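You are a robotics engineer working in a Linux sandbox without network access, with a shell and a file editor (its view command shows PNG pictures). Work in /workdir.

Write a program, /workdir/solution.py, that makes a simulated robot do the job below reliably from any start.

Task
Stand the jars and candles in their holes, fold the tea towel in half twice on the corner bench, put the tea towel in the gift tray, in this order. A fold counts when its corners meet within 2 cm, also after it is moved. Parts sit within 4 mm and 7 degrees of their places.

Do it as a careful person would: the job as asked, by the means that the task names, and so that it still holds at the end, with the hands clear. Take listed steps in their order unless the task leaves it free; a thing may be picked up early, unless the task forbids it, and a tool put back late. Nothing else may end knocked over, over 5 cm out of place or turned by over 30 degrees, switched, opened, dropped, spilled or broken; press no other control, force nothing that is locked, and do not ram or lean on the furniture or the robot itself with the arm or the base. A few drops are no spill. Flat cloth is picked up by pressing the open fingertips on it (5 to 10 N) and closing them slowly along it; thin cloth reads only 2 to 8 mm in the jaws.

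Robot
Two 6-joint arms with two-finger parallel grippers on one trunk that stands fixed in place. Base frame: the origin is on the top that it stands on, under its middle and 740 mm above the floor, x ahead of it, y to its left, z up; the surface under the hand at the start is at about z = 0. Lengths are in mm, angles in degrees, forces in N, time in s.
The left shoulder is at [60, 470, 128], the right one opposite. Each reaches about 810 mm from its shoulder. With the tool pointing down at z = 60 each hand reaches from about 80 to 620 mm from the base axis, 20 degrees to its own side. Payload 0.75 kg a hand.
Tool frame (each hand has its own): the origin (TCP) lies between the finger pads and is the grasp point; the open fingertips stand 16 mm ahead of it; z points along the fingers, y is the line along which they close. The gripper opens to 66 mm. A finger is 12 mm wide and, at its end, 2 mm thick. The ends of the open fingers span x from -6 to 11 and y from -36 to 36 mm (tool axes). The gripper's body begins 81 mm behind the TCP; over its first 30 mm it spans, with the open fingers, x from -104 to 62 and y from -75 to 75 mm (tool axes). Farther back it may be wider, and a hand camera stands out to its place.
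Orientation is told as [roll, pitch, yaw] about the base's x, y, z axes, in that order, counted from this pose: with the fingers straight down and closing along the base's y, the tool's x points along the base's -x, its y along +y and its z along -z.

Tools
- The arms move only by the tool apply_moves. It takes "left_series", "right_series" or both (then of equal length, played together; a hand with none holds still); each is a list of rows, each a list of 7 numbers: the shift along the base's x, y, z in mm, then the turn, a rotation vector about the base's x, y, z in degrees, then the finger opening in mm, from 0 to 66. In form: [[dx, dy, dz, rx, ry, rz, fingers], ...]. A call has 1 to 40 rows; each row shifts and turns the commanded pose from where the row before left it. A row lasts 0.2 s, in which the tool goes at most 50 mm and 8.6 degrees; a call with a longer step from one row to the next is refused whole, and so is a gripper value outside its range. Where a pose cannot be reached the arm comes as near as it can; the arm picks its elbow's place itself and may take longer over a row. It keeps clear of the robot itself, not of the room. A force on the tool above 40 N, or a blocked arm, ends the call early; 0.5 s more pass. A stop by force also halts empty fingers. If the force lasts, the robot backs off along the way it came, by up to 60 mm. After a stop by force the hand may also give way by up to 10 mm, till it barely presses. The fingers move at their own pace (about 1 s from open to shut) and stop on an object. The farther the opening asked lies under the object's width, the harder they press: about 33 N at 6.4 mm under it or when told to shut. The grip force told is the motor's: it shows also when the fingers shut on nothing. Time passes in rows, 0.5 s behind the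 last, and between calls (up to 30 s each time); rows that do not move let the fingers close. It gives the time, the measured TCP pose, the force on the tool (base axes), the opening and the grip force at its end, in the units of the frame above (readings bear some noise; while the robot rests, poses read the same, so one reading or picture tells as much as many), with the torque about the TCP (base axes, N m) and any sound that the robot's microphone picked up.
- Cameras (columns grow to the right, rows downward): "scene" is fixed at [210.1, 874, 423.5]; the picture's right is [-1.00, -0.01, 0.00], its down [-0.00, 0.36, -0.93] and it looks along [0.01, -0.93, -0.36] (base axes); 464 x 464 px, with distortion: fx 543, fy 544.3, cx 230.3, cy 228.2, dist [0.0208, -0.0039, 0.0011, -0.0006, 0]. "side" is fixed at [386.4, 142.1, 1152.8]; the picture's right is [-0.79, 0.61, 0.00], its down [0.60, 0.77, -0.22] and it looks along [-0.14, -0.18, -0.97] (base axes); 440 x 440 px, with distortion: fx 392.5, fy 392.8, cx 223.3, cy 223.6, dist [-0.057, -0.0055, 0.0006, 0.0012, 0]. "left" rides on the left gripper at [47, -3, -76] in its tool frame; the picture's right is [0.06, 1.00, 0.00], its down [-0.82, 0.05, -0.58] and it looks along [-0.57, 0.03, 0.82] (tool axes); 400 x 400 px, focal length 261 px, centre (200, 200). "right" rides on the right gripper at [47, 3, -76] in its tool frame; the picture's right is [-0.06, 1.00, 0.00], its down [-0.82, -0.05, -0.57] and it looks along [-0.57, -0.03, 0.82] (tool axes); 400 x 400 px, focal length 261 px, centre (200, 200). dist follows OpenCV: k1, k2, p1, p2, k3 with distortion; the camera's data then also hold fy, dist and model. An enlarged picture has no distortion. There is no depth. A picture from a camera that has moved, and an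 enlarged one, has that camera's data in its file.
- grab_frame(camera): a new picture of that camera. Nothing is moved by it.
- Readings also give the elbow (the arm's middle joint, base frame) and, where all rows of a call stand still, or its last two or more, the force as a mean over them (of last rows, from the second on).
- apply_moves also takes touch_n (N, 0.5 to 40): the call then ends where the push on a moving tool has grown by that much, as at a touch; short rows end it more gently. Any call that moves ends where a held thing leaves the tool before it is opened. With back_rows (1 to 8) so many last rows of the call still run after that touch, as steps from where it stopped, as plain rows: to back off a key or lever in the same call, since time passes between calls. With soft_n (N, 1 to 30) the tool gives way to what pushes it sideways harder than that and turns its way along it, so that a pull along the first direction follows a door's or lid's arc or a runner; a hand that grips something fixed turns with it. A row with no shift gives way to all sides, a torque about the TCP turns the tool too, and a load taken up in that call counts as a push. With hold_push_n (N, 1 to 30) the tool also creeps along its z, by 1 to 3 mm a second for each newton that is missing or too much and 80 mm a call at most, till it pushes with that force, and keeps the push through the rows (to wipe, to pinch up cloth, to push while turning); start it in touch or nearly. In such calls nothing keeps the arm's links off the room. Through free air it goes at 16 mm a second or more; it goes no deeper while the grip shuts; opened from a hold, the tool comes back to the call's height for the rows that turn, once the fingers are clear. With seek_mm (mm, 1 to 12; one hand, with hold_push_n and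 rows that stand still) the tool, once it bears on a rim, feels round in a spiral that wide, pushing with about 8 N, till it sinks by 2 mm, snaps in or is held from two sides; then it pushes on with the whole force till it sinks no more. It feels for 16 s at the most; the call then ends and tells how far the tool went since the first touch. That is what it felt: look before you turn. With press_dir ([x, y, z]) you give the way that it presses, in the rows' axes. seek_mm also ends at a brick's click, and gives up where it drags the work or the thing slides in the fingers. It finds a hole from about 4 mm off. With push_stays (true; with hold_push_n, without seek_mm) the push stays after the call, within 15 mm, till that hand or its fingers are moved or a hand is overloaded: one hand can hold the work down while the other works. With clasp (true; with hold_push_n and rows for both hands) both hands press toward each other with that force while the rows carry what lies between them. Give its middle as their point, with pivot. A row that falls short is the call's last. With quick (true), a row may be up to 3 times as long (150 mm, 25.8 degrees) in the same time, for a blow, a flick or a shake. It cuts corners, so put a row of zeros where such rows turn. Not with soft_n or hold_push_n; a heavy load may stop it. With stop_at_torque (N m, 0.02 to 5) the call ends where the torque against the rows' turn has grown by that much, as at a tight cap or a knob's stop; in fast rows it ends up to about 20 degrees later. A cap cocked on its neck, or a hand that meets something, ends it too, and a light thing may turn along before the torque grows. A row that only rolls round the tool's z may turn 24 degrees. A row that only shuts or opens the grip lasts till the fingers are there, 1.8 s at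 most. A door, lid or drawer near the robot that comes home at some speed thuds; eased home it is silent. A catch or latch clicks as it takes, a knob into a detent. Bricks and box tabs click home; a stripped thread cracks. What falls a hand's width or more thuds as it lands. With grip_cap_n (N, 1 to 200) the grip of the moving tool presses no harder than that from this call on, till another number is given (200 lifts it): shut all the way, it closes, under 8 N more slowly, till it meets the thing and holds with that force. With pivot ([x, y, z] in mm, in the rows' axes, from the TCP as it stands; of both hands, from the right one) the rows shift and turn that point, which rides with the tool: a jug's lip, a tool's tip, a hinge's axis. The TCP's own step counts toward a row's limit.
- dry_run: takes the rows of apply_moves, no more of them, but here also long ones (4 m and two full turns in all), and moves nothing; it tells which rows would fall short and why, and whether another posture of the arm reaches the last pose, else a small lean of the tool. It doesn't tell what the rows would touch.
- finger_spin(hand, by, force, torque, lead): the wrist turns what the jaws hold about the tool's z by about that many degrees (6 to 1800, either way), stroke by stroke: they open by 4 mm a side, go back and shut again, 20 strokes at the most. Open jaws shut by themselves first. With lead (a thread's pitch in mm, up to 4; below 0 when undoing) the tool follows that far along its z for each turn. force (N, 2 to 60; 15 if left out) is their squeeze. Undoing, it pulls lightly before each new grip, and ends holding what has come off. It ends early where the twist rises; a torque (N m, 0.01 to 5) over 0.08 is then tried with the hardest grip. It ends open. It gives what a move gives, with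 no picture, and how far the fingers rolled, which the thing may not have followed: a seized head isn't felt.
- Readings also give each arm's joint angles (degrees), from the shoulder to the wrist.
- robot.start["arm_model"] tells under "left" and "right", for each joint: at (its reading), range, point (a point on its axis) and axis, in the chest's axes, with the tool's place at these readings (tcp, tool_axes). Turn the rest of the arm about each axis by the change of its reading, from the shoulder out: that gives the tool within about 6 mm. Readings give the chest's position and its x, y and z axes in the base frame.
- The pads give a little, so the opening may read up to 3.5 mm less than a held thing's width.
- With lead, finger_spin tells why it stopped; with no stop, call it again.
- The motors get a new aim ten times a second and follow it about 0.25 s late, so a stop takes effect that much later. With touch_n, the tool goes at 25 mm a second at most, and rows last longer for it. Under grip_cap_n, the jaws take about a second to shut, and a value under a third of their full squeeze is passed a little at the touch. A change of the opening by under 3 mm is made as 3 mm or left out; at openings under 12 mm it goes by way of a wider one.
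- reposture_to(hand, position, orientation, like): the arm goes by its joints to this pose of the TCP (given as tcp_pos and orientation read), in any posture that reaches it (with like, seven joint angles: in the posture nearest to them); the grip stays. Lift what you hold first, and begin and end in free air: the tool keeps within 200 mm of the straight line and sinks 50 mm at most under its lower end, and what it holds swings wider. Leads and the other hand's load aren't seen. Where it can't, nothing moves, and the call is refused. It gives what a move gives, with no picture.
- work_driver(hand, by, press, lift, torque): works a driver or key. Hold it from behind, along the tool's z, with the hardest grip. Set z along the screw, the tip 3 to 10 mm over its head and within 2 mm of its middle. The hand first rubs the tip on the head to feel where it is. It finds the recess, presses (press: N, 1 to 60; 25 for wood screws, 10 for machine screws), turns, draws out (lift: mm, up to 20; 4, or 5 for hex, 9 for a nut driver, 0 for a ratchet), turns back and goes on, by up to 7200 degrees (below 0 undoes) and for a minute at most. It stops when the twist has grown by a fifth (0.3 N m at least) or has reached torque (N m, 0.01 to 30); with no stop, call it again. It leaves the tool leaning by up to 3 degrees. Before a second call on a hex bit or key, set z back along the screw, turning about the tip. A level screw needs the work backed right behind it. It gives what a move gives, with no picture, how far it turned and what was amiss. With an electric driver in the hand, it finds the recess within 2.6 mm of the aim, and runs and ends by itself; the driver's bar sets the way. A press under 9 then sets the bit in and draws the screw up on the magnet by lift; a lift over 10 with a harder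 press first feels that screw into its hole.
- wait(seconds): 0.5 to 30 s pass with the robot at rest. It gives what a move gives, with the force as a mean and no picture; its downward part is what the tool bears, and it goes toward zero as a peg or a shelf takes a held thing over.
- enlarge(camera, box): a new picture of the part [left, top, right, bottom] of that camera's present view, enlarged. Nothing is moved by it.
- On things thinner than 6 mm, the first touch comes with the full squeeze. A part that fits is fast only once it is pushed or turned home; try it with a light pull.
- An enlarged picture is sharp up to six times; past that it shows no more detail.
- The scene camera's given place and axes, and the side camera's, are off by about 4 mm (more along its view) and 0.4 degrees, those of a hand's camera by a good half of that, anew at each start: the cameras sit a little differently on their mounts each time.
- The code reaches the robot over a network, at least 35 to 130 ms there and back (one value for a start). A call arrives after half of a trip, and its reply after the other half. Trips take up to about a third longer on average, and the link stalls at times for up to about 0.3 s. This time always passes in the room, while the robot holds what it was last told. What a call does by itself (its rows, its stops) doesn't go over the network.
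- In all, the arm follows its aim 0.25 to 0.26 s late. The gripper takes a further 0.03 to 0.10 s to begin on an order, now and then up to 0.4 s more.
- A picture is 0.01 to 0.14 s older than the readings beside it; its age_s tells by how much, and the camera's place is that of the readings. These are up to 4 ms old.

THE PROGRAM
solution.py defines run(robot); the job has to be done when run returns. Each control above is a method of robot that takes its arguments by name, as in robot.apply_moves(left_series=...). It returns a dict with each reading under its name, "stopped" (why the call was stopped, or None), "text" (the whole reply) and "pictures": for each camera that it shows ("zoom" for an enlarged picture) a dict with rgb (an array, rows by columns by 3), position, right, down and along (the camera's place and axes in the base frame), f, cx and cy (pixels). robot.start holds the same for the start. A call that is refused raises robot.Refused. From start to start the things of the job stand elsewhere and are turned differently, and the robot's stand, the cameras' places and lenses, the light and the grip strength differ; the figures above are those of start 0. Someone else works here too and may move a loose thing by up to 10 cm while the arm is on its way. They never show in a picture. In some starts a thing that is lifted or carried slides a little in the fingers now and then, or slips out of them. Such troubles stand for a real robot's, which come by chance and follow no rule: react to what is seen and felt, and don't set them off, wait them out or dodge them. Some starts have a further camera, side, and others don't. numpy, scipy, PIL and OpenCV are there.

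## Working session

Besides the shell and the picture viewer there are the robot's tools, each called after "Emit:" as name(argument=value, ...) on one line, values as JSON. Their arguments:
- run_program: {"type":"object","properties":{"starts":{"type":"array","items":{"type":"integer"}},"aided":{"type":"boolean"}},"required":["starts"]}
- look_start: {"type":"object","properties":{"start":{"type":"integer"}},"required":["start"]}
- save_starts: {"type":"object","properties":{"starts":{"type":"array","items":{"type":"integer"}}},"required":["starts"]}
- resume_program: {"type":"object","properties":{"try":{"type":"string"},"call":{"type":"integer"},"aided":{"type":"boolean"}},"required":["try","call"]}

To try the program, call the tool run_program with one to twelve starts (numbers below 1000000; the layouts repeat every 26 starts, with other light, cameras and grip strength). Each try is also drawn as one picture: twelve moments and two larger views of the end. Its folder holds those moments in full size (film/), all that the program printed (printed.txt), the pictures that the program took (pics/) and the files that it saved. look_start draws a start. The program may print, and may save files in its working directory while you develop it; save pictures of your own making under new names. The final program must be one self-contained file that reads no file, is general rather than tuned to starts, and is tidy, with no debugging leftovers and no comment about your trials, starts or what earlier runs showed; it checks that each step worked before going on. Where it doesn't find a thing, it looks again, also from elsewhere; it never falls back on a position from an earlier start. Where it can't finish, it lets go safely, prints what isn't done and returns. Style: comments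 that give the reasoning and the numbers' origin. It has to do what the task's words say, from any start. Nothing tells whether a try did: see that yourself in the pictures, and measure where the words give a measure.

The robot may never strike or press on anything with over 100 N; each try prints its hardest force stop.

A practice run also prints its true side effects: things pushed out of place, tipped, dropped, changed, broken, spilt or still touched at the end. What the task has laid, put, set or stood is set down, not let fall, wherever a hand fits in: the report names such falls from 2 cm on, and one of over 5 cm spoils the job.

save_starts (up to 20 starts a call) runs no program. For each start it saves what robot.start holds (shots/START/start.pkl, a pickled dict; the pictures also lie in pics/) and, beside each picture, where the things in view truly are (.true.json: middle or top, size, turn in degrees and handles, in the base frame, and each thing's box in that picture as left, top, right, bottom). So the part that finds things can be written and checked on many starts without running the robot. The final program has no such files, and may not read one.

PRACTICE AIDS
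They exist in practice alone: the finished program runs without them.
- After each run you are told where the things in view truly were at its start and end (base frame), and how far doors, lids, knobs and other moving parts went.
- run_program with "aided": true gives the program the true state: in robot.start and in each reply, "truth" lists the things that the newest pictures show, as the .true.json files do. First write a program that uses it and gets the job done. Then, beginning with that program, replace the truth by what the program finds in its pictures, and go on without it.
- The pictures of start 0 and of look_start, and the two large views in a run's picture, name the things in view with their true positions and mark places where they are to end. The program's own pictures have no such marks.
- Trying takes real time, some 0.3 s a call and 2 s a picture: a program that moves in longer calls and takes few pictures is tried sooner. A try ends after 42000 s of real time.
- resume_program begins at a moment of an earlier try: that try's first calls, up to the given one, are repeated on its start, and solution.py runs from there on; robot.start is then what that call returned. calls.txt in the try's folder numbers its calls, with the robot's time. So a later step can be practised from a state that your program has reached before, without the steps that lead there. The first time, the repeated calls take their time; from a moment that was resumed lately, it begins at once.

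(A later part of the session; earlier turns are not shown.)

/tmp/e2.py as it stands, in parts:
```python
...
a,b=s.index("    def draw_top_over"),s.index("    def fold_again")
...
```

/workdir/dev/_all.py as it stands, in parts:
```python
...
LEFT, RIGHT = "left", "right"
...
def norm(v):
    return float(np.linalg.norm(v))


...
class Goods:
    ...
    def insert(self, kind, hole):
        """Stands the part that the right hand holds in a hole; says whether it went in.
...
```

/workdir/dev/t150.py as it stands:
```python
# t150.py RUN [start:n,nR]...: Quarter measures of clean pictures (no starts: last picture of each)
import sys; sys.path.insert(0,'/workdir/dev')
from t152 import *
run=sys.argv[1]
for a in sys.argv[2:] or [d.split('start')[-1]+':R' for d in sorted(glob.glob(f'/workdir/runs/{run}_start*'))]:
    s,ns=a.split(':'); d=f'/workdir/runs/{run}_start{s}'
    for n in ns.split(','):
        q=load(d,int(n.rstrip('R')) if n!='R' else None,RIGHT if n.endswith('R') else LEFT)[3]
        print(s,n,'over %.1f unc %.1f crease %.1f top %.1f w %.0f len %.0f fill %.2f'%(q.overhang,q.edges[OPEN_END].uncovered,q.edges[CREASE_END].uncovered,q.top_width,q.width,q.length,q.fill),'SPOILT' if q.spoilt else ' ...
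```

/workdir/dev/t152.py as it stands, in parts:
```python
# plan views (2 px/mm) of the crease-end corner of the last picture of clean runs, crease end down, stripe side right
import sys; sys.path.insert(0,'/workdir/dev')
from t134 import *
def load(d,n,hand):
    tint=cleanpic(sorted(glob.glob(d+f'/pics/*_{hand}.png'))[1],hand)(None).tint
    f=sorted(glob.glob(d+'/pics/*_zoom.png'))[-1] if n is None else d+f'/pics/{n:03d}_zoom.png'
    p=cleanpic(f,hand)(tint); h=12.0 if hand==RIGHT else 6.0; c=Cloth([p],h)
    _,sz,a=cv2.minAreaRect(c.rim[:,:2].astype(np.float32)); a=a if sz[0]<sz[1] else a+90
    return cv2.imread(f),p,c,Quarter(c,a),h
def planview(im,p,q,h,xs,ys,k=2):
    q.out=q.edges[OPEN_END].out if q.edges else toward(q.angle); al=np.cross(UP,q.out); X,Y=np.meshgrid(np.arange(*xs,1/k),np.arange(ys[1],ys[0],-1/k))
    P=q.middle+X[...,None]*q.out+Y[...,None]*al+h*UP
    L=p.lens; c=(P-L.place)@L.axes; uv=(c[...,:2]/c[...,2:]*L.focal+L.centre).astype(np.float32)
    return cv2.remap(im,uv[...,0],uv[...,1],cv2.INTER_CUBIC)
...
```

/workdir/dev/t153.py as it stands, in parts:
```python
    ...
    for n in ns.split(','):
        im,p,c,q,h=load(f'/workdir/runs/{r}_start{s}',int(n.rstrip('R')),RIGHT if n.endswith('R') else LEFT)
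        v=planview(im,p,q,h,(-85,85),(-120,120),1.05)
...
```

View /workdir/viz/a.png

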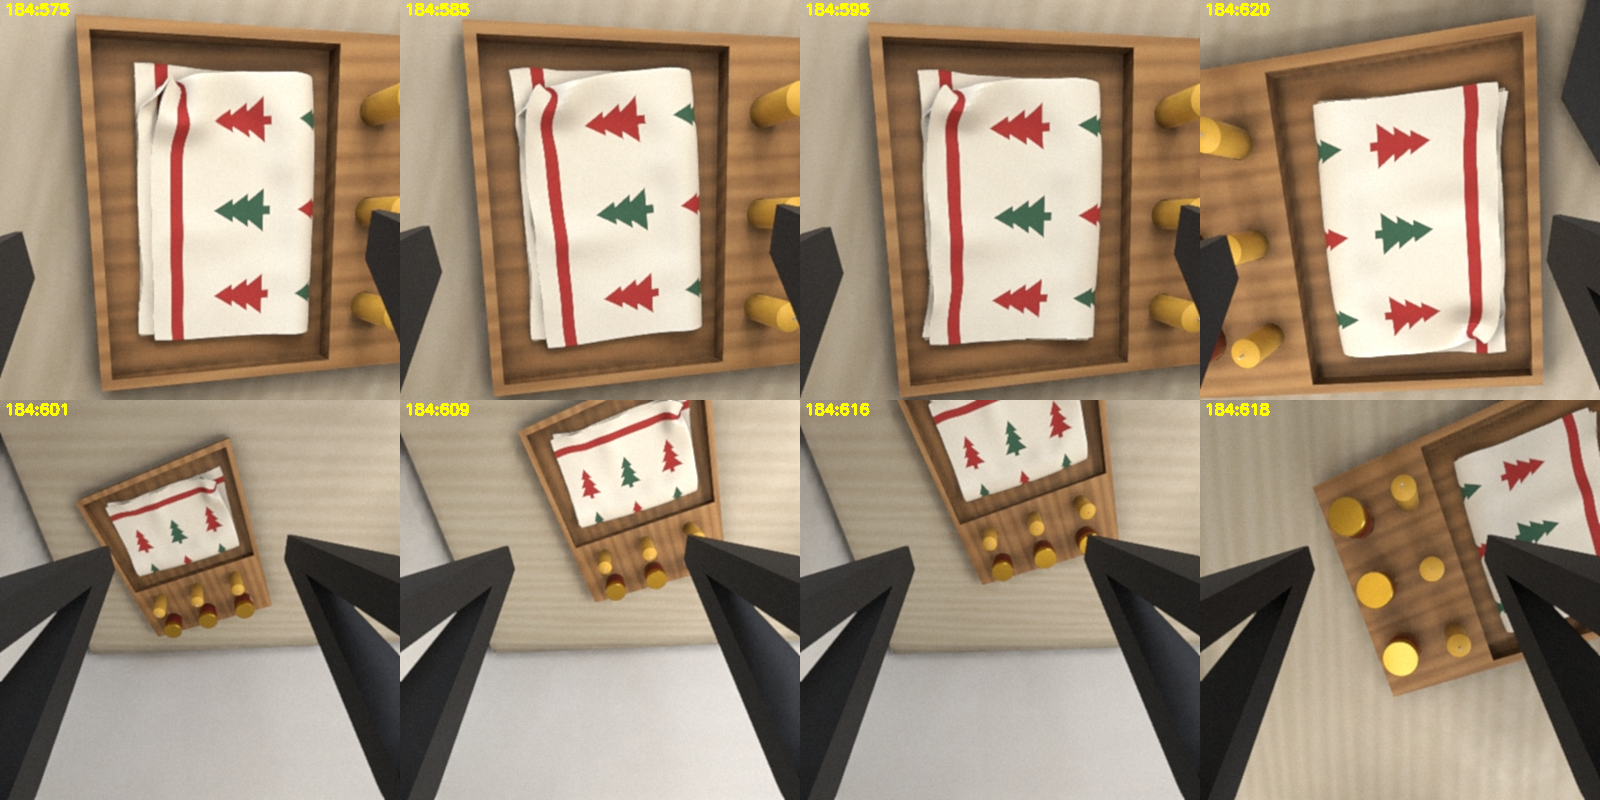

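View /workdir/runs/170_start184/film.png

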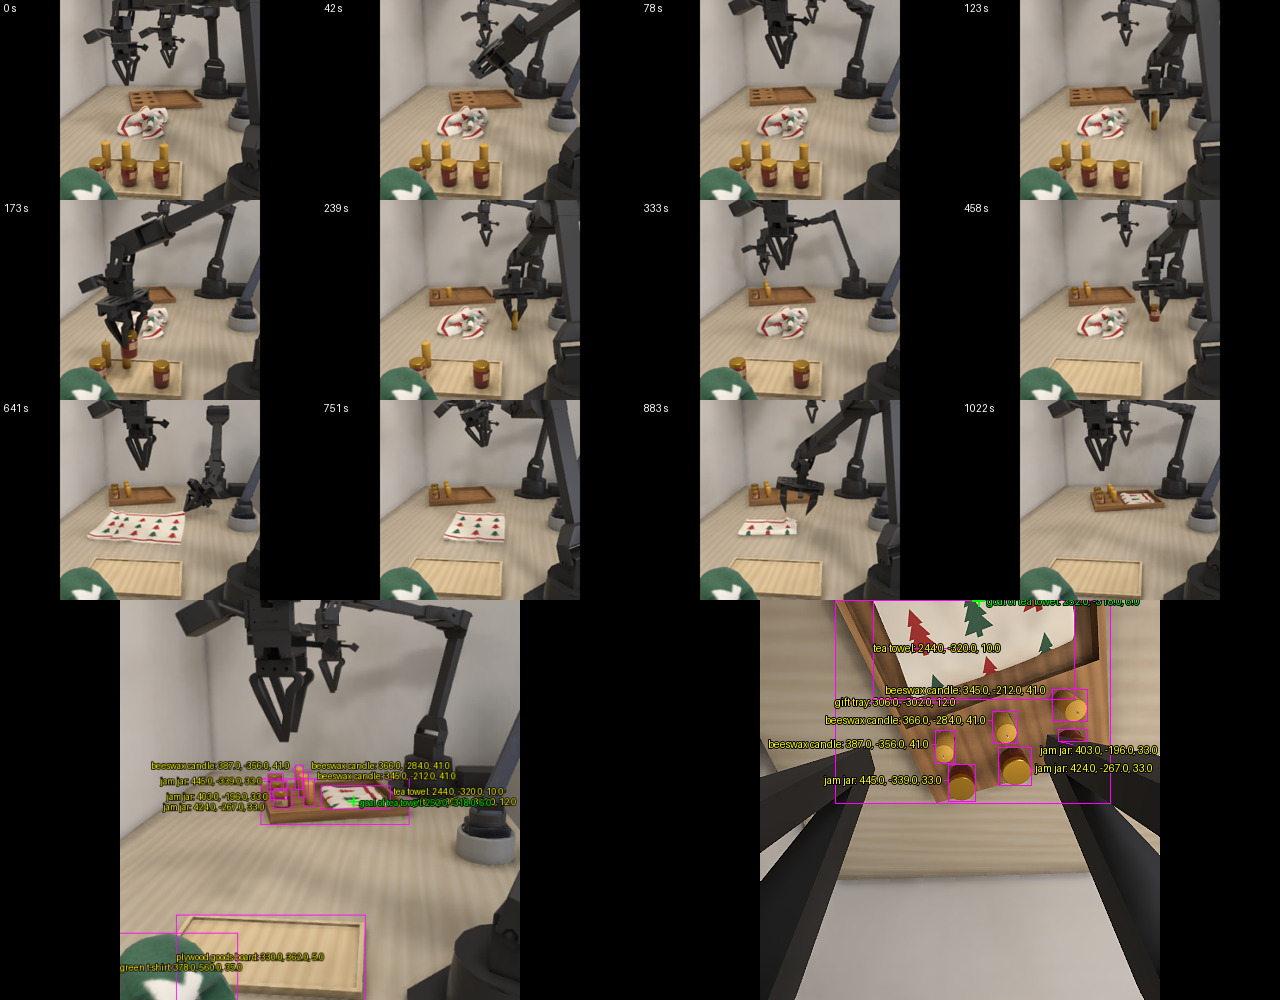

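```bash
cd /workdir; sed -n 1,45p src/40_tray.py; cat runs/170_start184/pics/595_zoom.json; echo; cat runs/170_start184/pics/620_zoom.json; python3 - <<'E'
import cv2,numpy as np
a=cv2.imread('runs/170_start184/pics/595_zoom.png'); b=cv2.imread('runs/170_start184/pics/620_zoom.png'); print(a.shape,b.shape)
k=a.shape[0]/400
def crop(im,x,y,r=30):
    x,y,r=int(x*k),int(y*k),int(r*k); print(x-r,y-r,2*r)
    c=im[y-r:y+r,x-r:x+r].astype(float); c=np.clip((c/np.percentile(c,97))**2.5*240,0,255).astype(np.uint8)
    return cv2.resize(c,(600,600),interpolation=cv2.INTER_CUBIC)
cv2.imwrite('viz/a.png',np.hstack([crop(a,138,90),crop(b,287,335)]))
E
```

```text
# ---------------------------------------------------------------- the gift tray

# Measured in pictures, in the tray's own frame: x across it, y toward the holes.
TRAY_HALF, TRAY_TOP, TRAY_FLOOR = vec(128, 155), 24.0, 6.0
TRAY_CORNERS = TRAY_HALF * [[1, 1], [1, -1], [-1, -1], [-1, 1]]
BAY_MIDDLE, BAY_HALF = vec(0, -57), vec(120, 90)
JAR, CANDLE = "jar", "candle"
HOLE_RADIUS = {JAR: 19.5, CANDLE: 11.5}
HOLES = [(kind, vec(x, y)) for kind, y in ((JAR, 122), (CANDLE, 62)) for x in (-75, 0, 75)]


def box_sides(middle, half, count):
    """Points along a rectangle's sides and the outward normal at each."""
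    points, normals = [], []
    for normal in ((1, 0), (0, 1), (-1, 0), (0, -1)):
        for share in np.linspace(-0.95, 0.95, count):
            points.append(middle + half * (vec(normal) + share * vec(normal[::-1])))
            normals.append(normal)
    return np.array(points), np.array(normals, float)


def circle(count):
    angles = np.linspace(0, 2 * np.pi, count, endpoint=False)
    return np.stack([np.cos(angles), np.sin(angles)], 1)


def raised(points, height):
    points = np.asarray(points, float)
    return np.concatenate([points[..., :2], np.broadcast_to(height, points.shape[:-1])[..., None]], -1)


class Tray:
    """The tray's pose on the bench: x, y and yaw."""

    def __init__(self, pose):
        self.pose = vec(pose)

    def to_base(self, points, height):
        return raised(points, height) @ turn_z(self.pose[2]).T + vec(self.pose[:2], 0)

    def to_own(self, points):
        return ((raised(points, 0) - vec(self.pose[:2], 0)) @ turn_z(self.pose[2]))[..., :2]

{"position": [280.6, -409.5, 397.6], "right": [0.9174, 0.2958, 0.2663], "down": [0.2266, -0.9383, 0.2615], "along": [0.3272, -0.1795, -0.9277], "f": 512.4, "cx": 209.8, "cy": 333.3, "age_s": 0.028}
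{"position": [214.6, -347.2, 388.8], "right": [-0.957, -0.2444, -0.1563], "down": [-0.2782, 0.9261, 0.2547], "along": [0.0824, 0.2872, -0.9543], "f": 477.3, "cx": 193.6, "cy": 334.2, "age_s": 0.052}(400, 400, 3) (400, 400, 3)
108 60 60
257 305 60
```

View /workdir/viz/a.png

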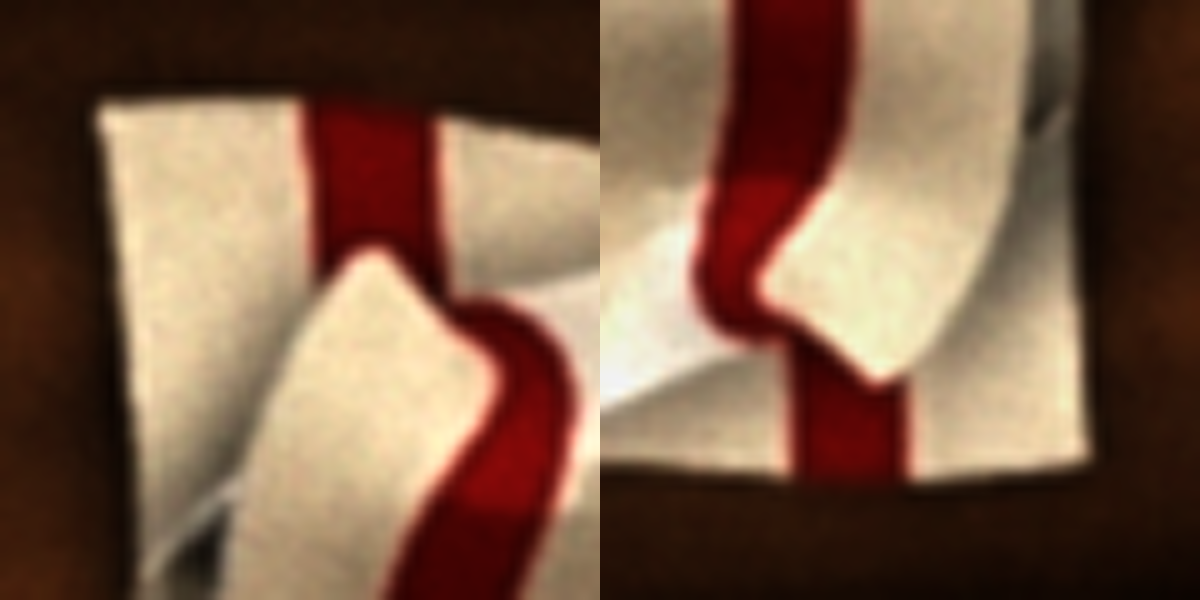

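```bash
cd /workdir; python3 - <<'E'
import json,numpy as np
def ray(n,px):
    j=json.load(open(f'runs/170_start184/pics/{n}_zoom.json'))
    d=np.array(j['right'])*(px[0]-j['cx'])/j['f']+np.array(j['down'])*(px[1]-j['cy'])/j['f']+np.array(j['along'])
    return np.array(j['position']),d
def hit(n,px,z):
    p,d=ray(n,px); return p+d*(z-p[2])/d[2]
V={595:((117.7,70.3),(145.8,84.5),(123,343)),620:((306.2,351.3),(285,343.5),(308,90))}
for dz in (0,3,6,10,15,20):
    out=[]
    for n,(lo,tip,far) in V.items():
        L=hit(n,lo,8); u=hit(n,far,8)-L; u/=np.linalg.norm(u); v=np.cross([0,0,1],u)
        d=hit(n,tip,8+dz)-L; out.append((round(d@u,1),round(d@v,1),round(np.linalg.norm(d),1)))
    print(dz,out)
E
```

```text
0 [(np.float64(7.5), np.float64(19.3), np.float64(20.7)), (np.float64(6.7), np.float64(16.9), np.float64(18.2))]
3 [(np.float64(8.0), np.float64(18.8), np.float64(20.7)), (np.float64(7.6), np.float64(17.0), np.float64(18.8))]
6 [(np.float64(8.6), np.float64(18.4), np.float64(21.1)), (np.float64(8.4), np.float64(17.0), np.float64(19.9))]
10 [(np.float64(9.3), np.float64(17.7), np.float64(22.4)), (np.float64(9.6), np.float64(17.1), np.float64(22.0))]
15 [(np.float64(10.2), np.float64(17.0), np.float64(24.9)), (np.float64(11.0), np.float64(17.3), np.float64(25.4))]
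20 [(np.float64(11.2), np.float64(16.2), np.float64(28.1)), (np.float64(12.4), np.float64(17.4), np.float64(29.3))]
```

```bash
cd /workdir; cat > dev/t154.py <<'E'
# t154.py cols scale run/start:n,nR ...: larger plan views of quarters
import sys; sys.path.insert(0,'/workdir/dev')
from t152 import *
ims=[]; cols=int(sys.argv[1]); k=float(sys.argv[2])
for a in sys.argv[3:]:
    rs,ns=a.split(':'); r,s=rs.split('/')
    for n in ns.split(','):
        im,p,c,q,h=load(f'/workdir/runs/{r}_start{s}',int(n.rstrip('R')),RIGHT if n.endswith('R') else LEFT)
        v=planview(im,p,q,h,(-85,85),(-120,120),k)
        v=np.clip((v.astype(float)/np.percentile(v,95))**2.2*235,0,255).astype(np.uint8)
        cv2.putText(v,f'{s}:{n}',(14,50),0,.5,(255,0,0),2); ims.append(v)
ims+=[ims[0]*0]*(-len(ims)%cols); cv2.imwrite('/workdir/viz/a.png',np.vstack([np.hstack(ims[i:i+cols]) for i in range(0,len(ims),cols)]))
E
python3 dev/t154.py 4 2 170/184:523,533,541,575R 170/174:800,808,841R,851R; python3 dev/t150.py 170 184:523,533,541,575R,585R,595R 174:800,808,841R,851R
```

```text
184 523 over 5.0 unc 14.9 crease 11.4 top 129.6 w 144 len 204 fill 0.96 SPOILT
184 533 over 10.0 unc 3.4 crease 10.9 top 135.6 w 144 len 205 fill 0.94 SPOILT
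184 541 over 7.0 unc 4.9 crease 12.9 top 136.1 w 146 len 202 fill 0.95 
184 575R over 6.5 unc 10.9 crease 14.9 top 132.1 w 144 len 203 fill 0.93 
184 585R over 3.5 unc 9.4 crease 1.4 top 131.6 w 144 len 205 fill 0.92 
184 595R over 4.5 unc 2.4 crease 3.9 top 135.6 w 143 len 201 fill 0.93 
174 800 over 1.5 unc 7.9 crease 2.4 top 127.6 w 139 len 203 fill 0.95 
174 808 over 1.0 unc 8.9 crease 4.4 top 128.6 w 141 len 200 fill 0.94 
174 841R over 3.5 unc 24.9 crease 9.9 top 121.6 w 151 len 218 fill 0.89 SPOILT
174 851R over 3.0 unc 8.4 crease 3.4 top 127.1 w 144 len 209 fill 0.93 
```

View /workdir/viz/a.png

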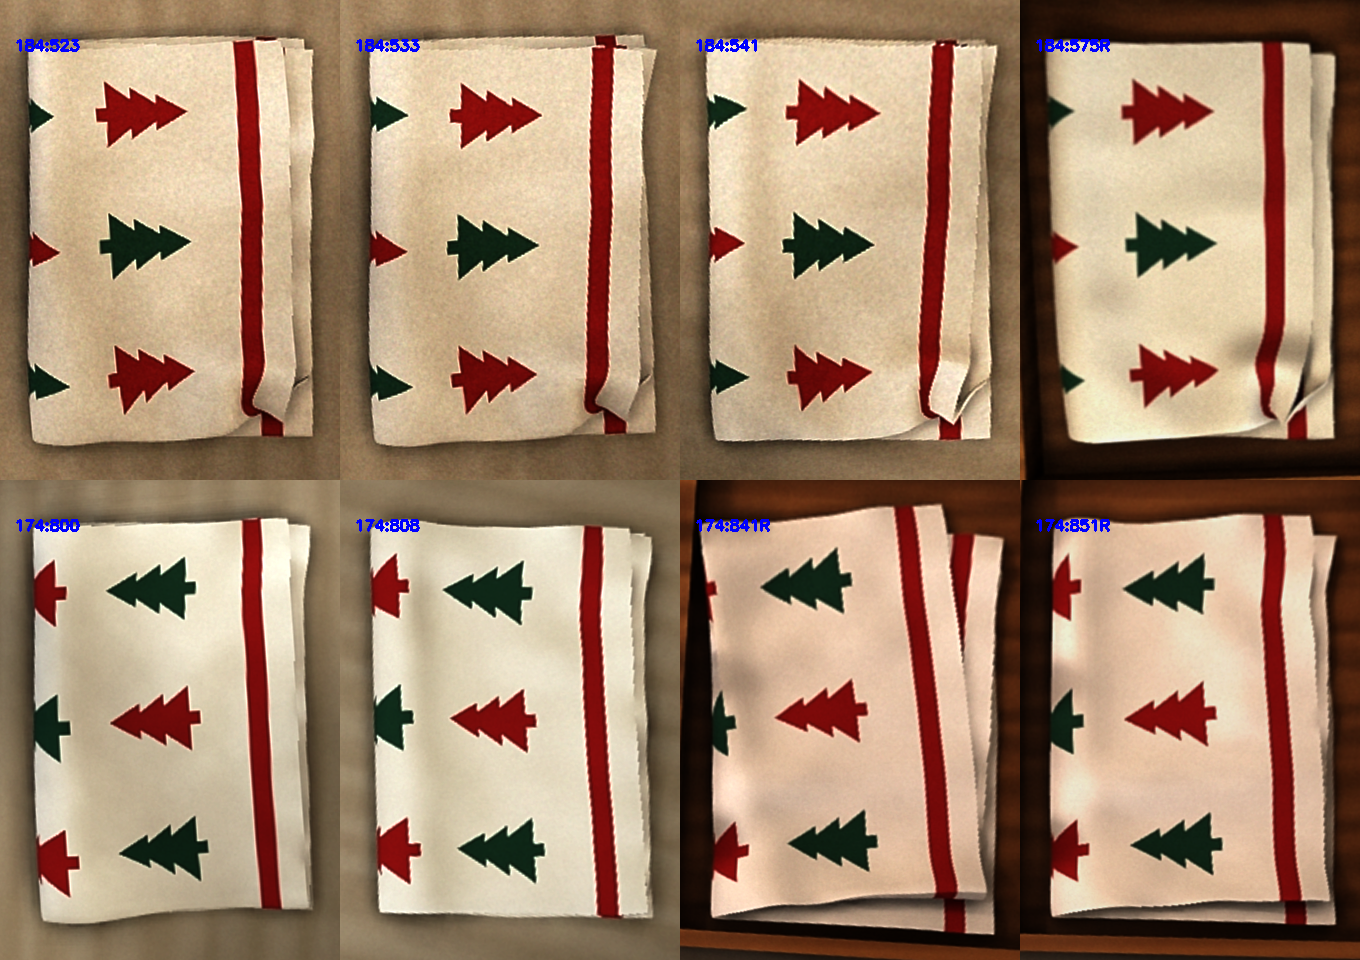

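```bash
cd /workdir; cat src/70_cloth_sight.py
```

```text
# ---------------------------------------------------------------- seeing the towel

# The towel and its print, measured in pictures: a stripe along each long edge, and six columns
# of three trees between them, which all point across the towel the same way.
LENGTH, WIDTH = 390.0, 270.0
STRIPE_INSET, STRIPE_WIDTH = 18.6, 10.0
TREE_COLUMNS, TREE_ROWS = 32.5 + 65.0 * np.arange(6), -68.5 + 66.0 * np.arange(3)
HALF_TREE = np.array([[26, 0], [11, 8.7], [10.4, 4.4], [-1, 12.3], [-1.7, 6.9], [-13.8, 16], [-13.7, 3.3], [-19, 3.1]])
TREE = np.vstack([HALF_TREE, HALF_TREE[:0:-1] * [1, -1]])
TREE_AREA = 665.0


def border(mask):
    """The cells along the mask's longest outline, anticlockwise."""
    return max(cv2.findContours(mask.astype(np.uint8), cv2.RETR_EXTERNAL, cv2.CHAIN_APPROX_NONE)[0], key=len)[::-1, 0]


def smooth_mean(image, weight, sigma):
    """The weighted mean around each cell; worked out at an eighth of the size, for speed."""
    small = lambda full: blur(cv2.resize(full.astype(np.float32), None, fx=1 / 8, fy=1 / 8,
                                         interpolation=cv2.INTER_AREA), sigma / 8)
    overall = (image * weight).sum() / max(weight.sum(), 1)
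    return cv2.resize((small(image * weight) + 1e-3 * overall) / (small(weight) + 1e-3), image.shape[::-1])


def cloth_colours(picture, plan, height):
    """Per cell: how white it is (0 on the bench, 1 on the towel), and whether it is red or green."""
    seen = plan.draw(picture.lens, shrink(picture.free, 2), height) > 0.99
    warmth, yellow, redness, light = (plan.draw(picture.lens, channel, height) for channel in (
        blur(picture.warmth, 0.6), picture.yellow, picture.redness, picture.light))
    red = seen & (yellow < -0.45) & (redness > 0.4) & (light > 14)
    green = seen & (yellow > 0.25) & (redness < -0.22) & (warmth < 0) & (light > 14)
    pale = seen & (abs(yellow) < 0.15) & (abs(warmth) < 0.25) & (light > 45)
    # White and bench differ little, and by the light: both are measured here, in and around the
    # print, from which hardly any white lies farther than 40 mm.
    away = distance_to((red | green) & (blur(pale, 12) > 0.3))
    plain, white = pale & (away > 40) & (abs(warmth) < 0.09), pale & (away > 6) & (away < 12)
    blue = plan.draw(picture.lens, blur(picture.rgb[..., 2], 0.5), height)

    def toward_white(channel, bench, usual):
        above = channel - smooth_mean(channel, bench, 40)
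        return above / (max(np.median(above[white]), usual / 2) if white.sum() > 300 else usual)

    cool = toward_white(-warmth, plain & (warmth > smooth_mean(warmth, plain, 40) - 0.04), 0.1)
    bright = toward_white(np.log(blue + 3), plain & (blue > 0.97 * smooth_mean(blue, plain, 40)), 0.3)
    # Shade warms the white, yet leaves it brighter than the bench; only folds are darker than that.
    # Where it is overexposed, it has no colour to go by.
    whiteness = np.maximum(cool, (cool + np.minimum(bright, 1)) / 2) * (pale & (away < 75))
    whiteness[seen & (light > 245) & (bright > 0.6) & (away < 40)] = 1
    # Both inks are dark in blue, and their true edge lies halfway down to that.
    dark = seen & (blue < 0.62 * cv2.dilate(cv2.erode(blue, disc(1)), disc(7)))
    red, green = (shrink(ink, 2) | dark & grow(ink, 2) for ink in (red, green))
    return np.dstack([whiteness.astype(np.float16), red, green]), seen


class Cloth:
    """The towel from above, at 1 mm a cell.

    Each cell comes from the picture that shows it finest, or from the `favoured` hand's if that shows it."""

    plan = Plan((20, -620), (640, 480), 1.0)

    def __init__(self, pictures, height=2.0, favoured=None):
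        colours, best = np.zeros(self.plan.shape + (3,), np.float16), np.zeros(self.plan.shape, np.float32)
        for picture in pictures:
            if not hasattr(picture, "drawn"):
                drawn, seen = cloth_colours(picture, self.plan, height)
                x, y, rise = picture.lens.place - height * UP
                squared = (self.plan.xy[:1, :, 0] - x) ** 2 + (self.plan.xy[:, :1, 1] - y) ** 2 + rise ** 2
                picture.drawn = drawn, seen * (picture.lens.focal * rise / squared).astype(np.float32)
            fineness = picture.drawn[1] * (100 if picture.hand == favoured else 1)
            colours[fineness > best] = picture.drawn[0][fineness > best]
            best = np.maximum(best, fineness)
        self.pictures = pictures
        self.seen = best > 0
        white, red, green = np.moveaxis(colours > 0.5, -1, 0)
        white = grow(shrink(white, 1), 1)
        ink = (red | green) & grow(white, 20)
        whole = pieces(grow(shrink(shrink(grow(white | ink, 5), 5), 2), 2), 2000)
        whole = max(whole, key=lambda piece: min((piece & ink).sum(), (piece & white).sum()), default=white & False)
        self.mask = ndimage.binary_fill_holes(whole)
        self.red, self.ink = red & grow(self.mask, 2), ink & grow(self.mask, 2)

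    def at(self, mask, points):
        return sample(mask.astype(np.float32), self.plan.cell(points))

    def distance(self, points):
        return sample(distance_to(self.mask), self.plan.cell(points), 200.0)

    @property
    def middle(self):
        return vec(self.plan.xy[self.mask].mean(0), 0)

    @property
    def rim(self):
        return raised(self.plan.place(border(self.mask)), 0)

    def farthest_from(self, place):
        rim = self.rim
        return rim[np.linalg.norm(rim - place, axis=1).argmax()]

    @property
    def span(self):
        end = self.farthest_from(self.middle)
        return norm(self.farthest_from(end) - end)

    @property
    def whole(self):
        return self.mask.any() and not (grow(self.mask, 5) & ~self.seen).any()

    def shift_from(self, earlier, place, within=16):
        """How far the print around that place lies beside where an earlier view has it; None if it does not match.

        Unlike the finding of trees, this works on rippled cloth too."""
        def window(mask, half):
            return cv2.getRectSubPix(blur(mask, 1.0), (2 * half + 1,) * 2, tuple(self.plan.cell(place)))

        nearness = np.exp(-(np.mgrid[-100:101, -100:101] ** 2).sum(0) / 90 ** 2).astype(np.float32)
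        weight, ink = nearness * window(shrink(self.seen, 3), 100), window(self.ink, 100)
        misfits = cv2.matchTemplate(window(earlier.ink, 100 + within), ink, cv2.TM_SQDIFF, mask=weight)
        misfit, _, best, _ = cv2.minMaxLoc(misfits)
        # A true match leaves a misfit of 0.1 to 0.4 of the print, a false one 0.85 or more.
        return vec(within - vec(best), 0) if misfit < 0.7 * ((weight * ink) ** 2).sum() else None

    def stripes(self):
        """The red that has smooth sides, as a tree has not, or is longer than a tree."""
        found = np.zeros_like(self.red)
        for piece in pieces(self.red, 150):
            cells = np.argwhere(piece).astype(np.float32)
            _, sides, _ = cv2.minAreaRect(cells)
            thick = distance_to(~piece).max()
            if max(sides) > 58 or (max(sides) > 26 and thick < 8 and len(cells) > 1.45 * thick * max(sides)):
                found |= piece
        return found

    def trees(self):
        """Place and heading of each tree that shows whole and undistorted, so on flat cloth."""
        stencil = Plan((-45, -45), (45, 45), 0.5)
        shape = cv2.fillPoly(np.zeros(stencil.shape, np.float32), [stencil.cell(TREE).round().astype(np.int32)], 1)
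        found = []
        for piece in pieces(self.ink, 0.7 * TREE_AREA):
            points = self.plan.xy[piece]
            if len(points) > 1.5 * TREE_AREA:
                continue
            middle = points.mean(0)
            inside = lambda angle: sample(shape, stencil.cell((points - middle) @ turn_z(angle)[:2, :2])).sum()
            angle = max(range(0, 360, 6), key=inside)
            angle = max(range(angle - 4, angle + 5), key=inside)
            if inside(angle) > 0.7 * (len(points) + TREE_AREA - inside(angle)):
                found.append((vec(middle, 0), angle))
        return found

    def trace_stripe(self, start, way):
        """The stripe's middle line in steps of 5 mm, as far as it is even and nearly straight."""
        line, offsets, red = [start], np.arange(-12, 12.1, 0.5), self.red.astype(np.float32)
        while len(line) < LENGTH / 5:
            ahead, across = line[-1] + 5 * way, np.cross(UP, way)
            runs, _ = ndimage.label(sample(red, self.plan.cell(ahead + offsets[:, None] * across)) > 0.5)
            run = offsets[runs == runs[len(runs) // 2]]
            if not runs[len(runs) // 2] or abs(np.ptp(run) - STRIPE_WIDTH) > 3.5 or abs(run.mean()) > 2:
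                break
            line.append(ahead + run.mean() * across)
            way = unit(2 * way + unit(line[-1] - line[max(len(line) - 4, 0)]))
        return np.array(line)

    def stripe_lines(self):
        """The middle lines of the even stretches of stripe."""
        red, lines = self.plan.xy[self.red], []
        seeds = self.plan.xy[self.stripes() & (abs(distance_to(~self.red) - STRIPE_WIDTH / 2) < 1.2)]
        while len(seeds):
            seed = seeds[len(seeds) // 2]
            near = red[np.linalg.norm(red - seed, axis=1) < 14]
            start, way = vec(near.mean(0), 0), vec(np.linalg.eigh(np.cov(near.T))[1][:, 1], 0)
            line = np.vstack([self.trace_stripe(start, -way)[:0:-1], self.trace_stripe(start, way)])
            seeds = seeds[np.linalg.norm(seeds[:, None] - np.vstack([seed, line[:, :2]]), axis=2).min(1) > 8]
            if len(line) > 6:
                lines.append(line)
        return lines

    def reach(self, start, way):
        """How far the cloth goes on from `start`."""
        on_cloth = self.at(self.mask, start + np.arange(0, 150, 0.5)[:, None] * way) > 0.5
        return 0.5 * np.cumprod(on_cloth).sum()

    def corners(self):
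        """The ends of those stripes that have their hem open beside them and run out at the outline."""
        found = []
        for whole, order, side in product(self.stripe_lines(), (1, -1), (1, -1)):
            line = whole[::order]
            ways = ndimage.uniform_filter1d(np.gradient(line, axis=0), 5, axis=0, mode="nearest") / 5
            cloth = lambda inward: self.at(self.mask, line + inward * side * np.cross(UP, ways)) > 0.5
            hem_open = np.convolve(cloth(-10) & cloth(24) & ~cloth(-26), np.ones(4), "valid") == 4
            if hem_open.any():
                first = hem_open.argmax()
                behind = [self.reach(line[first] + inward * side * np.cross(UP, ways[first]), -ways[first])
                          for inward in (-10, 0, 20, 40)]
                square = behind[1] < 22 and abs(behind[0] - behind[1]) < 6
                start = behind[1] if square else max(behind)
                if start < 90:
                    found.append(Corner(line[first:], start, side, square))
        return found


class Corner:
    """A corner with its stripe, which lies open from `start` to `length` mm from the towel's end.

    `side` is 1 if the towel lies to the left of that stripe, else -1."""

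    def __init__(self, line, start, side, square):
        self.line, self.start, self.side, self.square = line, start, side, square
        self.run = start + vec(0, np.cumsum(np.linalg.norm(np.diff(line, axis=0), axis=1)))
        self.length = self.run[-1]
        self.merit = min(self.length - start, 110) - 0.5 * start + 30 * square

    def on_line(self, u):
        return vec([np.interp(u, self.run, column) for column in self.line.T])

    def way(self, u=0.0):
        u = min(max(u, self.start + 15), self.length - 15)
        return unit(self.on_line(u + 15) - self.on_line(u - 15))

    def at(self, u, inward=0.0):
        way = self.way(u)
        return self.on_line(u) + min(u - self.start, 0) * way + inward * self.side * np.cross(UP, way)


def open_corners(cloth):
    """The corners that either hand sees; raised cloth hides some of them from the other one."""
    found = [corner for hand in HANDS for corner in Cloth(cloth.pictures, favoured=hand).corners()]
    found.sort(key=lambda corner: -corner.merit)
    return [corner for i, corner in enumerate(found)
            if all(norm(corner.at(0) - better.at(0)) > 25 or corner.side != better.side for better in found[:i])]


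class Layer:
    """A flat stretch of the towel in its own measures: u from one end, v from its middle line."""

    def __init__(self, own, places):
        self.own, self.places = own, places
        a, b = own - own.mean(0), (places - places.mean(0))[:, :2]
        self.angle = heading(((a * b).sum(), (a[:, 0] * b[:, 1] - a[:, 1] * b[:, 0]).sum()))
        self.u, self.v = toward(self.angle), toward(self.angle + 90)
        # The weave shears by a few degrees; that is allowed for as far as the trees tell of it.
        rigid = np.array([self.u, self.v])
        self.weave = rigid + np.linalg.solve(a.T @ a + 2000 * np.eye(2), a.T @ (raised(b, 0) - a @ rigid))
        self.origin = places.mean(0) - own.mean(0) @ self.weave
        self.misfit = places - self.origin - own @ self.weave
        self.shear = wrap(heading(self.weave[0]) - heading(self.weave[1]) + 90)
        # How much of a corner at u = 0 is missing from the outline, once that has been measured.
        self.ear = 0.0

    def counted_from(self, u):
        return Layer(self.own - [u, 0], self.places)

    def face_up(self, cloth):
        """The trees are red and green by turns. On the face they point left, seen from the end with red corners."""
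        turns = np.round(self.own[:, 0] / np.diff(TREE_COLUMNS)[0] - 0.5) + (abs(self.own[:, 1]) < 30)
        red_corners = ((cloth.at(cloth.red, self.places) - 0.5) * (-1) ** turns).sum() > 0
        return red_corners == (self.own[0, 1] in TREE_ROWS)

    def shift_at(self, place, trees, within):
        """How far the layer has moved at that place, by these trees as seen anew; None if none is its own."""
        pairs = [(old, new - old, wrap(2 * (angle - heading(self.weave[1]))) / 2)
                 for new, angle in trees for old in self.places if norm(new - old) < within]
        if not pairs:
            return None
        olds, shifts, turns = map(np.array, zip(*pairs))
        weights = (np.linalg.norm(olds - place, axis=1) + 30) ** -3
        weights /= weights.sum()
        levers = olds - weights @ olds
        # A tree's heading tells as much about a turn as its place does on a lever of 25 mm.
        moments = np.cross(levers, shifts)[:, 2] + 25 ** 2 * np.radians(turns)
        turned = weights @ moments / (weights @ (levers ** 2).sum(1) + 25 ** 2)
        return weights @ shifts + turned * np.cross(UP, place - weights @ olds)

    def at(self, u, v):
        """Where that point of the cloth lies, going mostly by the trees nearest to it."""
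        own = np.stack(np.broadcast_arrays(u, v), -1)
        weights = (((own[..., None, :] - self.own) ** 2).sum(-1) + 30 ** 2) ** -2.0
        return self.origin + own @ self.weave + weights @ self.misfit / weights.sum(-1)[..., None]


def top_layer(cloth, way):
    """The largest set of trees that stand as printed, as a layer whose u runs most nearly along `way`.

    Its first column is taken for the towel's first."""
    trees = cloth.trees()
    places = np.array([place for place, _ in trees])
    pitch = vec(np.diff(TREE_COLUMNS)[0], np.diff(TREE_ROWS)[0])
    best = []
    for first, (_, angle) in enumerate(trees):
        alike = np.array([abs(wrap(other - angle)) < 15 for _, other in trees])
        grid, across = {first: np.zeros(2)}, angle
        # Grown from tree to neighbouring tree, so that a slight bend does not add up.
        for _ in range(6):
            for known, new in product(list(grid), np.flatnonzero(alike)):
                step = (places[new] - places[known]) @ np.array([toward(across - 90), toward(across)]).T
                cells = np.round(step / pitch)
                if new not in grid and abs(cells).max() == 1 and norm(step - cells * pitch) < 6 + 2 * (len(grid) < 2):
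                    grid[new] = grid[known] + cells
            if len(grid) > 1:
                across = Layer(np.array(list(grid.values())) * pitch, places[list(grid)]).angle + 90
        best = max(best, list(grid.items()), key=len)
    if len(best) < 2:
        return None
    cells, places = np.array([cell for _, cell in best]), places[[index for index, _ in best]]
    cells -= cells.min(0)
    if cells[:, 1].max() > 2:
        return None

    def stripes_shown(layer):
        return sum(cloth.at(cloth.red, layer.at(np.arange(10, 180, 5), side * (WIDTH / 2 - STRIPE_INSET))).mean()
                   for side in (1, -1))

    sign = np.sign(Layer(cells * pitch, places).u @ way)
    us = TREE_COLUMNS[0] + (sign * cells[:, 0] - (sign * cells[:, 0]).min()) * pitch[0]
    return max((Layer(np.c_[us, sign * TREE_ROWS[cells[:, 1].astype(int) + row]], places)
                for row in range(3 - int(cells[:, 1].max()))), key=stripes_shown)
154: 3/8 (stow skews top layer in 89,91,95,96; 93 elbow turned over -> restore_elbow works, 156)
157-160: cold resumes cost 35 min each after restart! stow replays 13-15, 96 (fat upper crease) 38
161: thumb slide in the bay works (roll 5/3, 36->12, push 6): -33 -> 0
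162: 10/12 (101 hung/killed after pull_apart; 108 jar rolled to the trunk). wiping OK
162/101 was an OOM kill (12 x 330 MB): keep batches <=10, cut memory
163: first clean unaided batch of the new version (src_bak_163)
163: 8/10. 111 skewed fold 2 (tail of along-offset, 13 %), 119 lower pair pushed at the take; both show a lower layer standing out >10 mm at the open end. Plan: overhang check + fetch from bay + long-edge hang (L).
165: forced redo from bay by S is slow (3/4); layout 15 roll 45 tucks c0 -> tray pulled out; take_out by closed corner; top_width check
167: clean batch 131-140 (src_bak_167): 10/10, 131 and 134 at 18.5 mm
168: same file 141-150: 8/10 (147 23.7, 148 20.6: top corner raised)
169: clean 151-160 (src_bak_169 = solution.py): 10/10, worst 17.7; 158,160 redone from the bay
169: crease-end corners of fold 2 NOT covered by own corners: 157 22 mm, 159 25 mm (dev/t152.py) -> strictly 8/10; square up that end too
```

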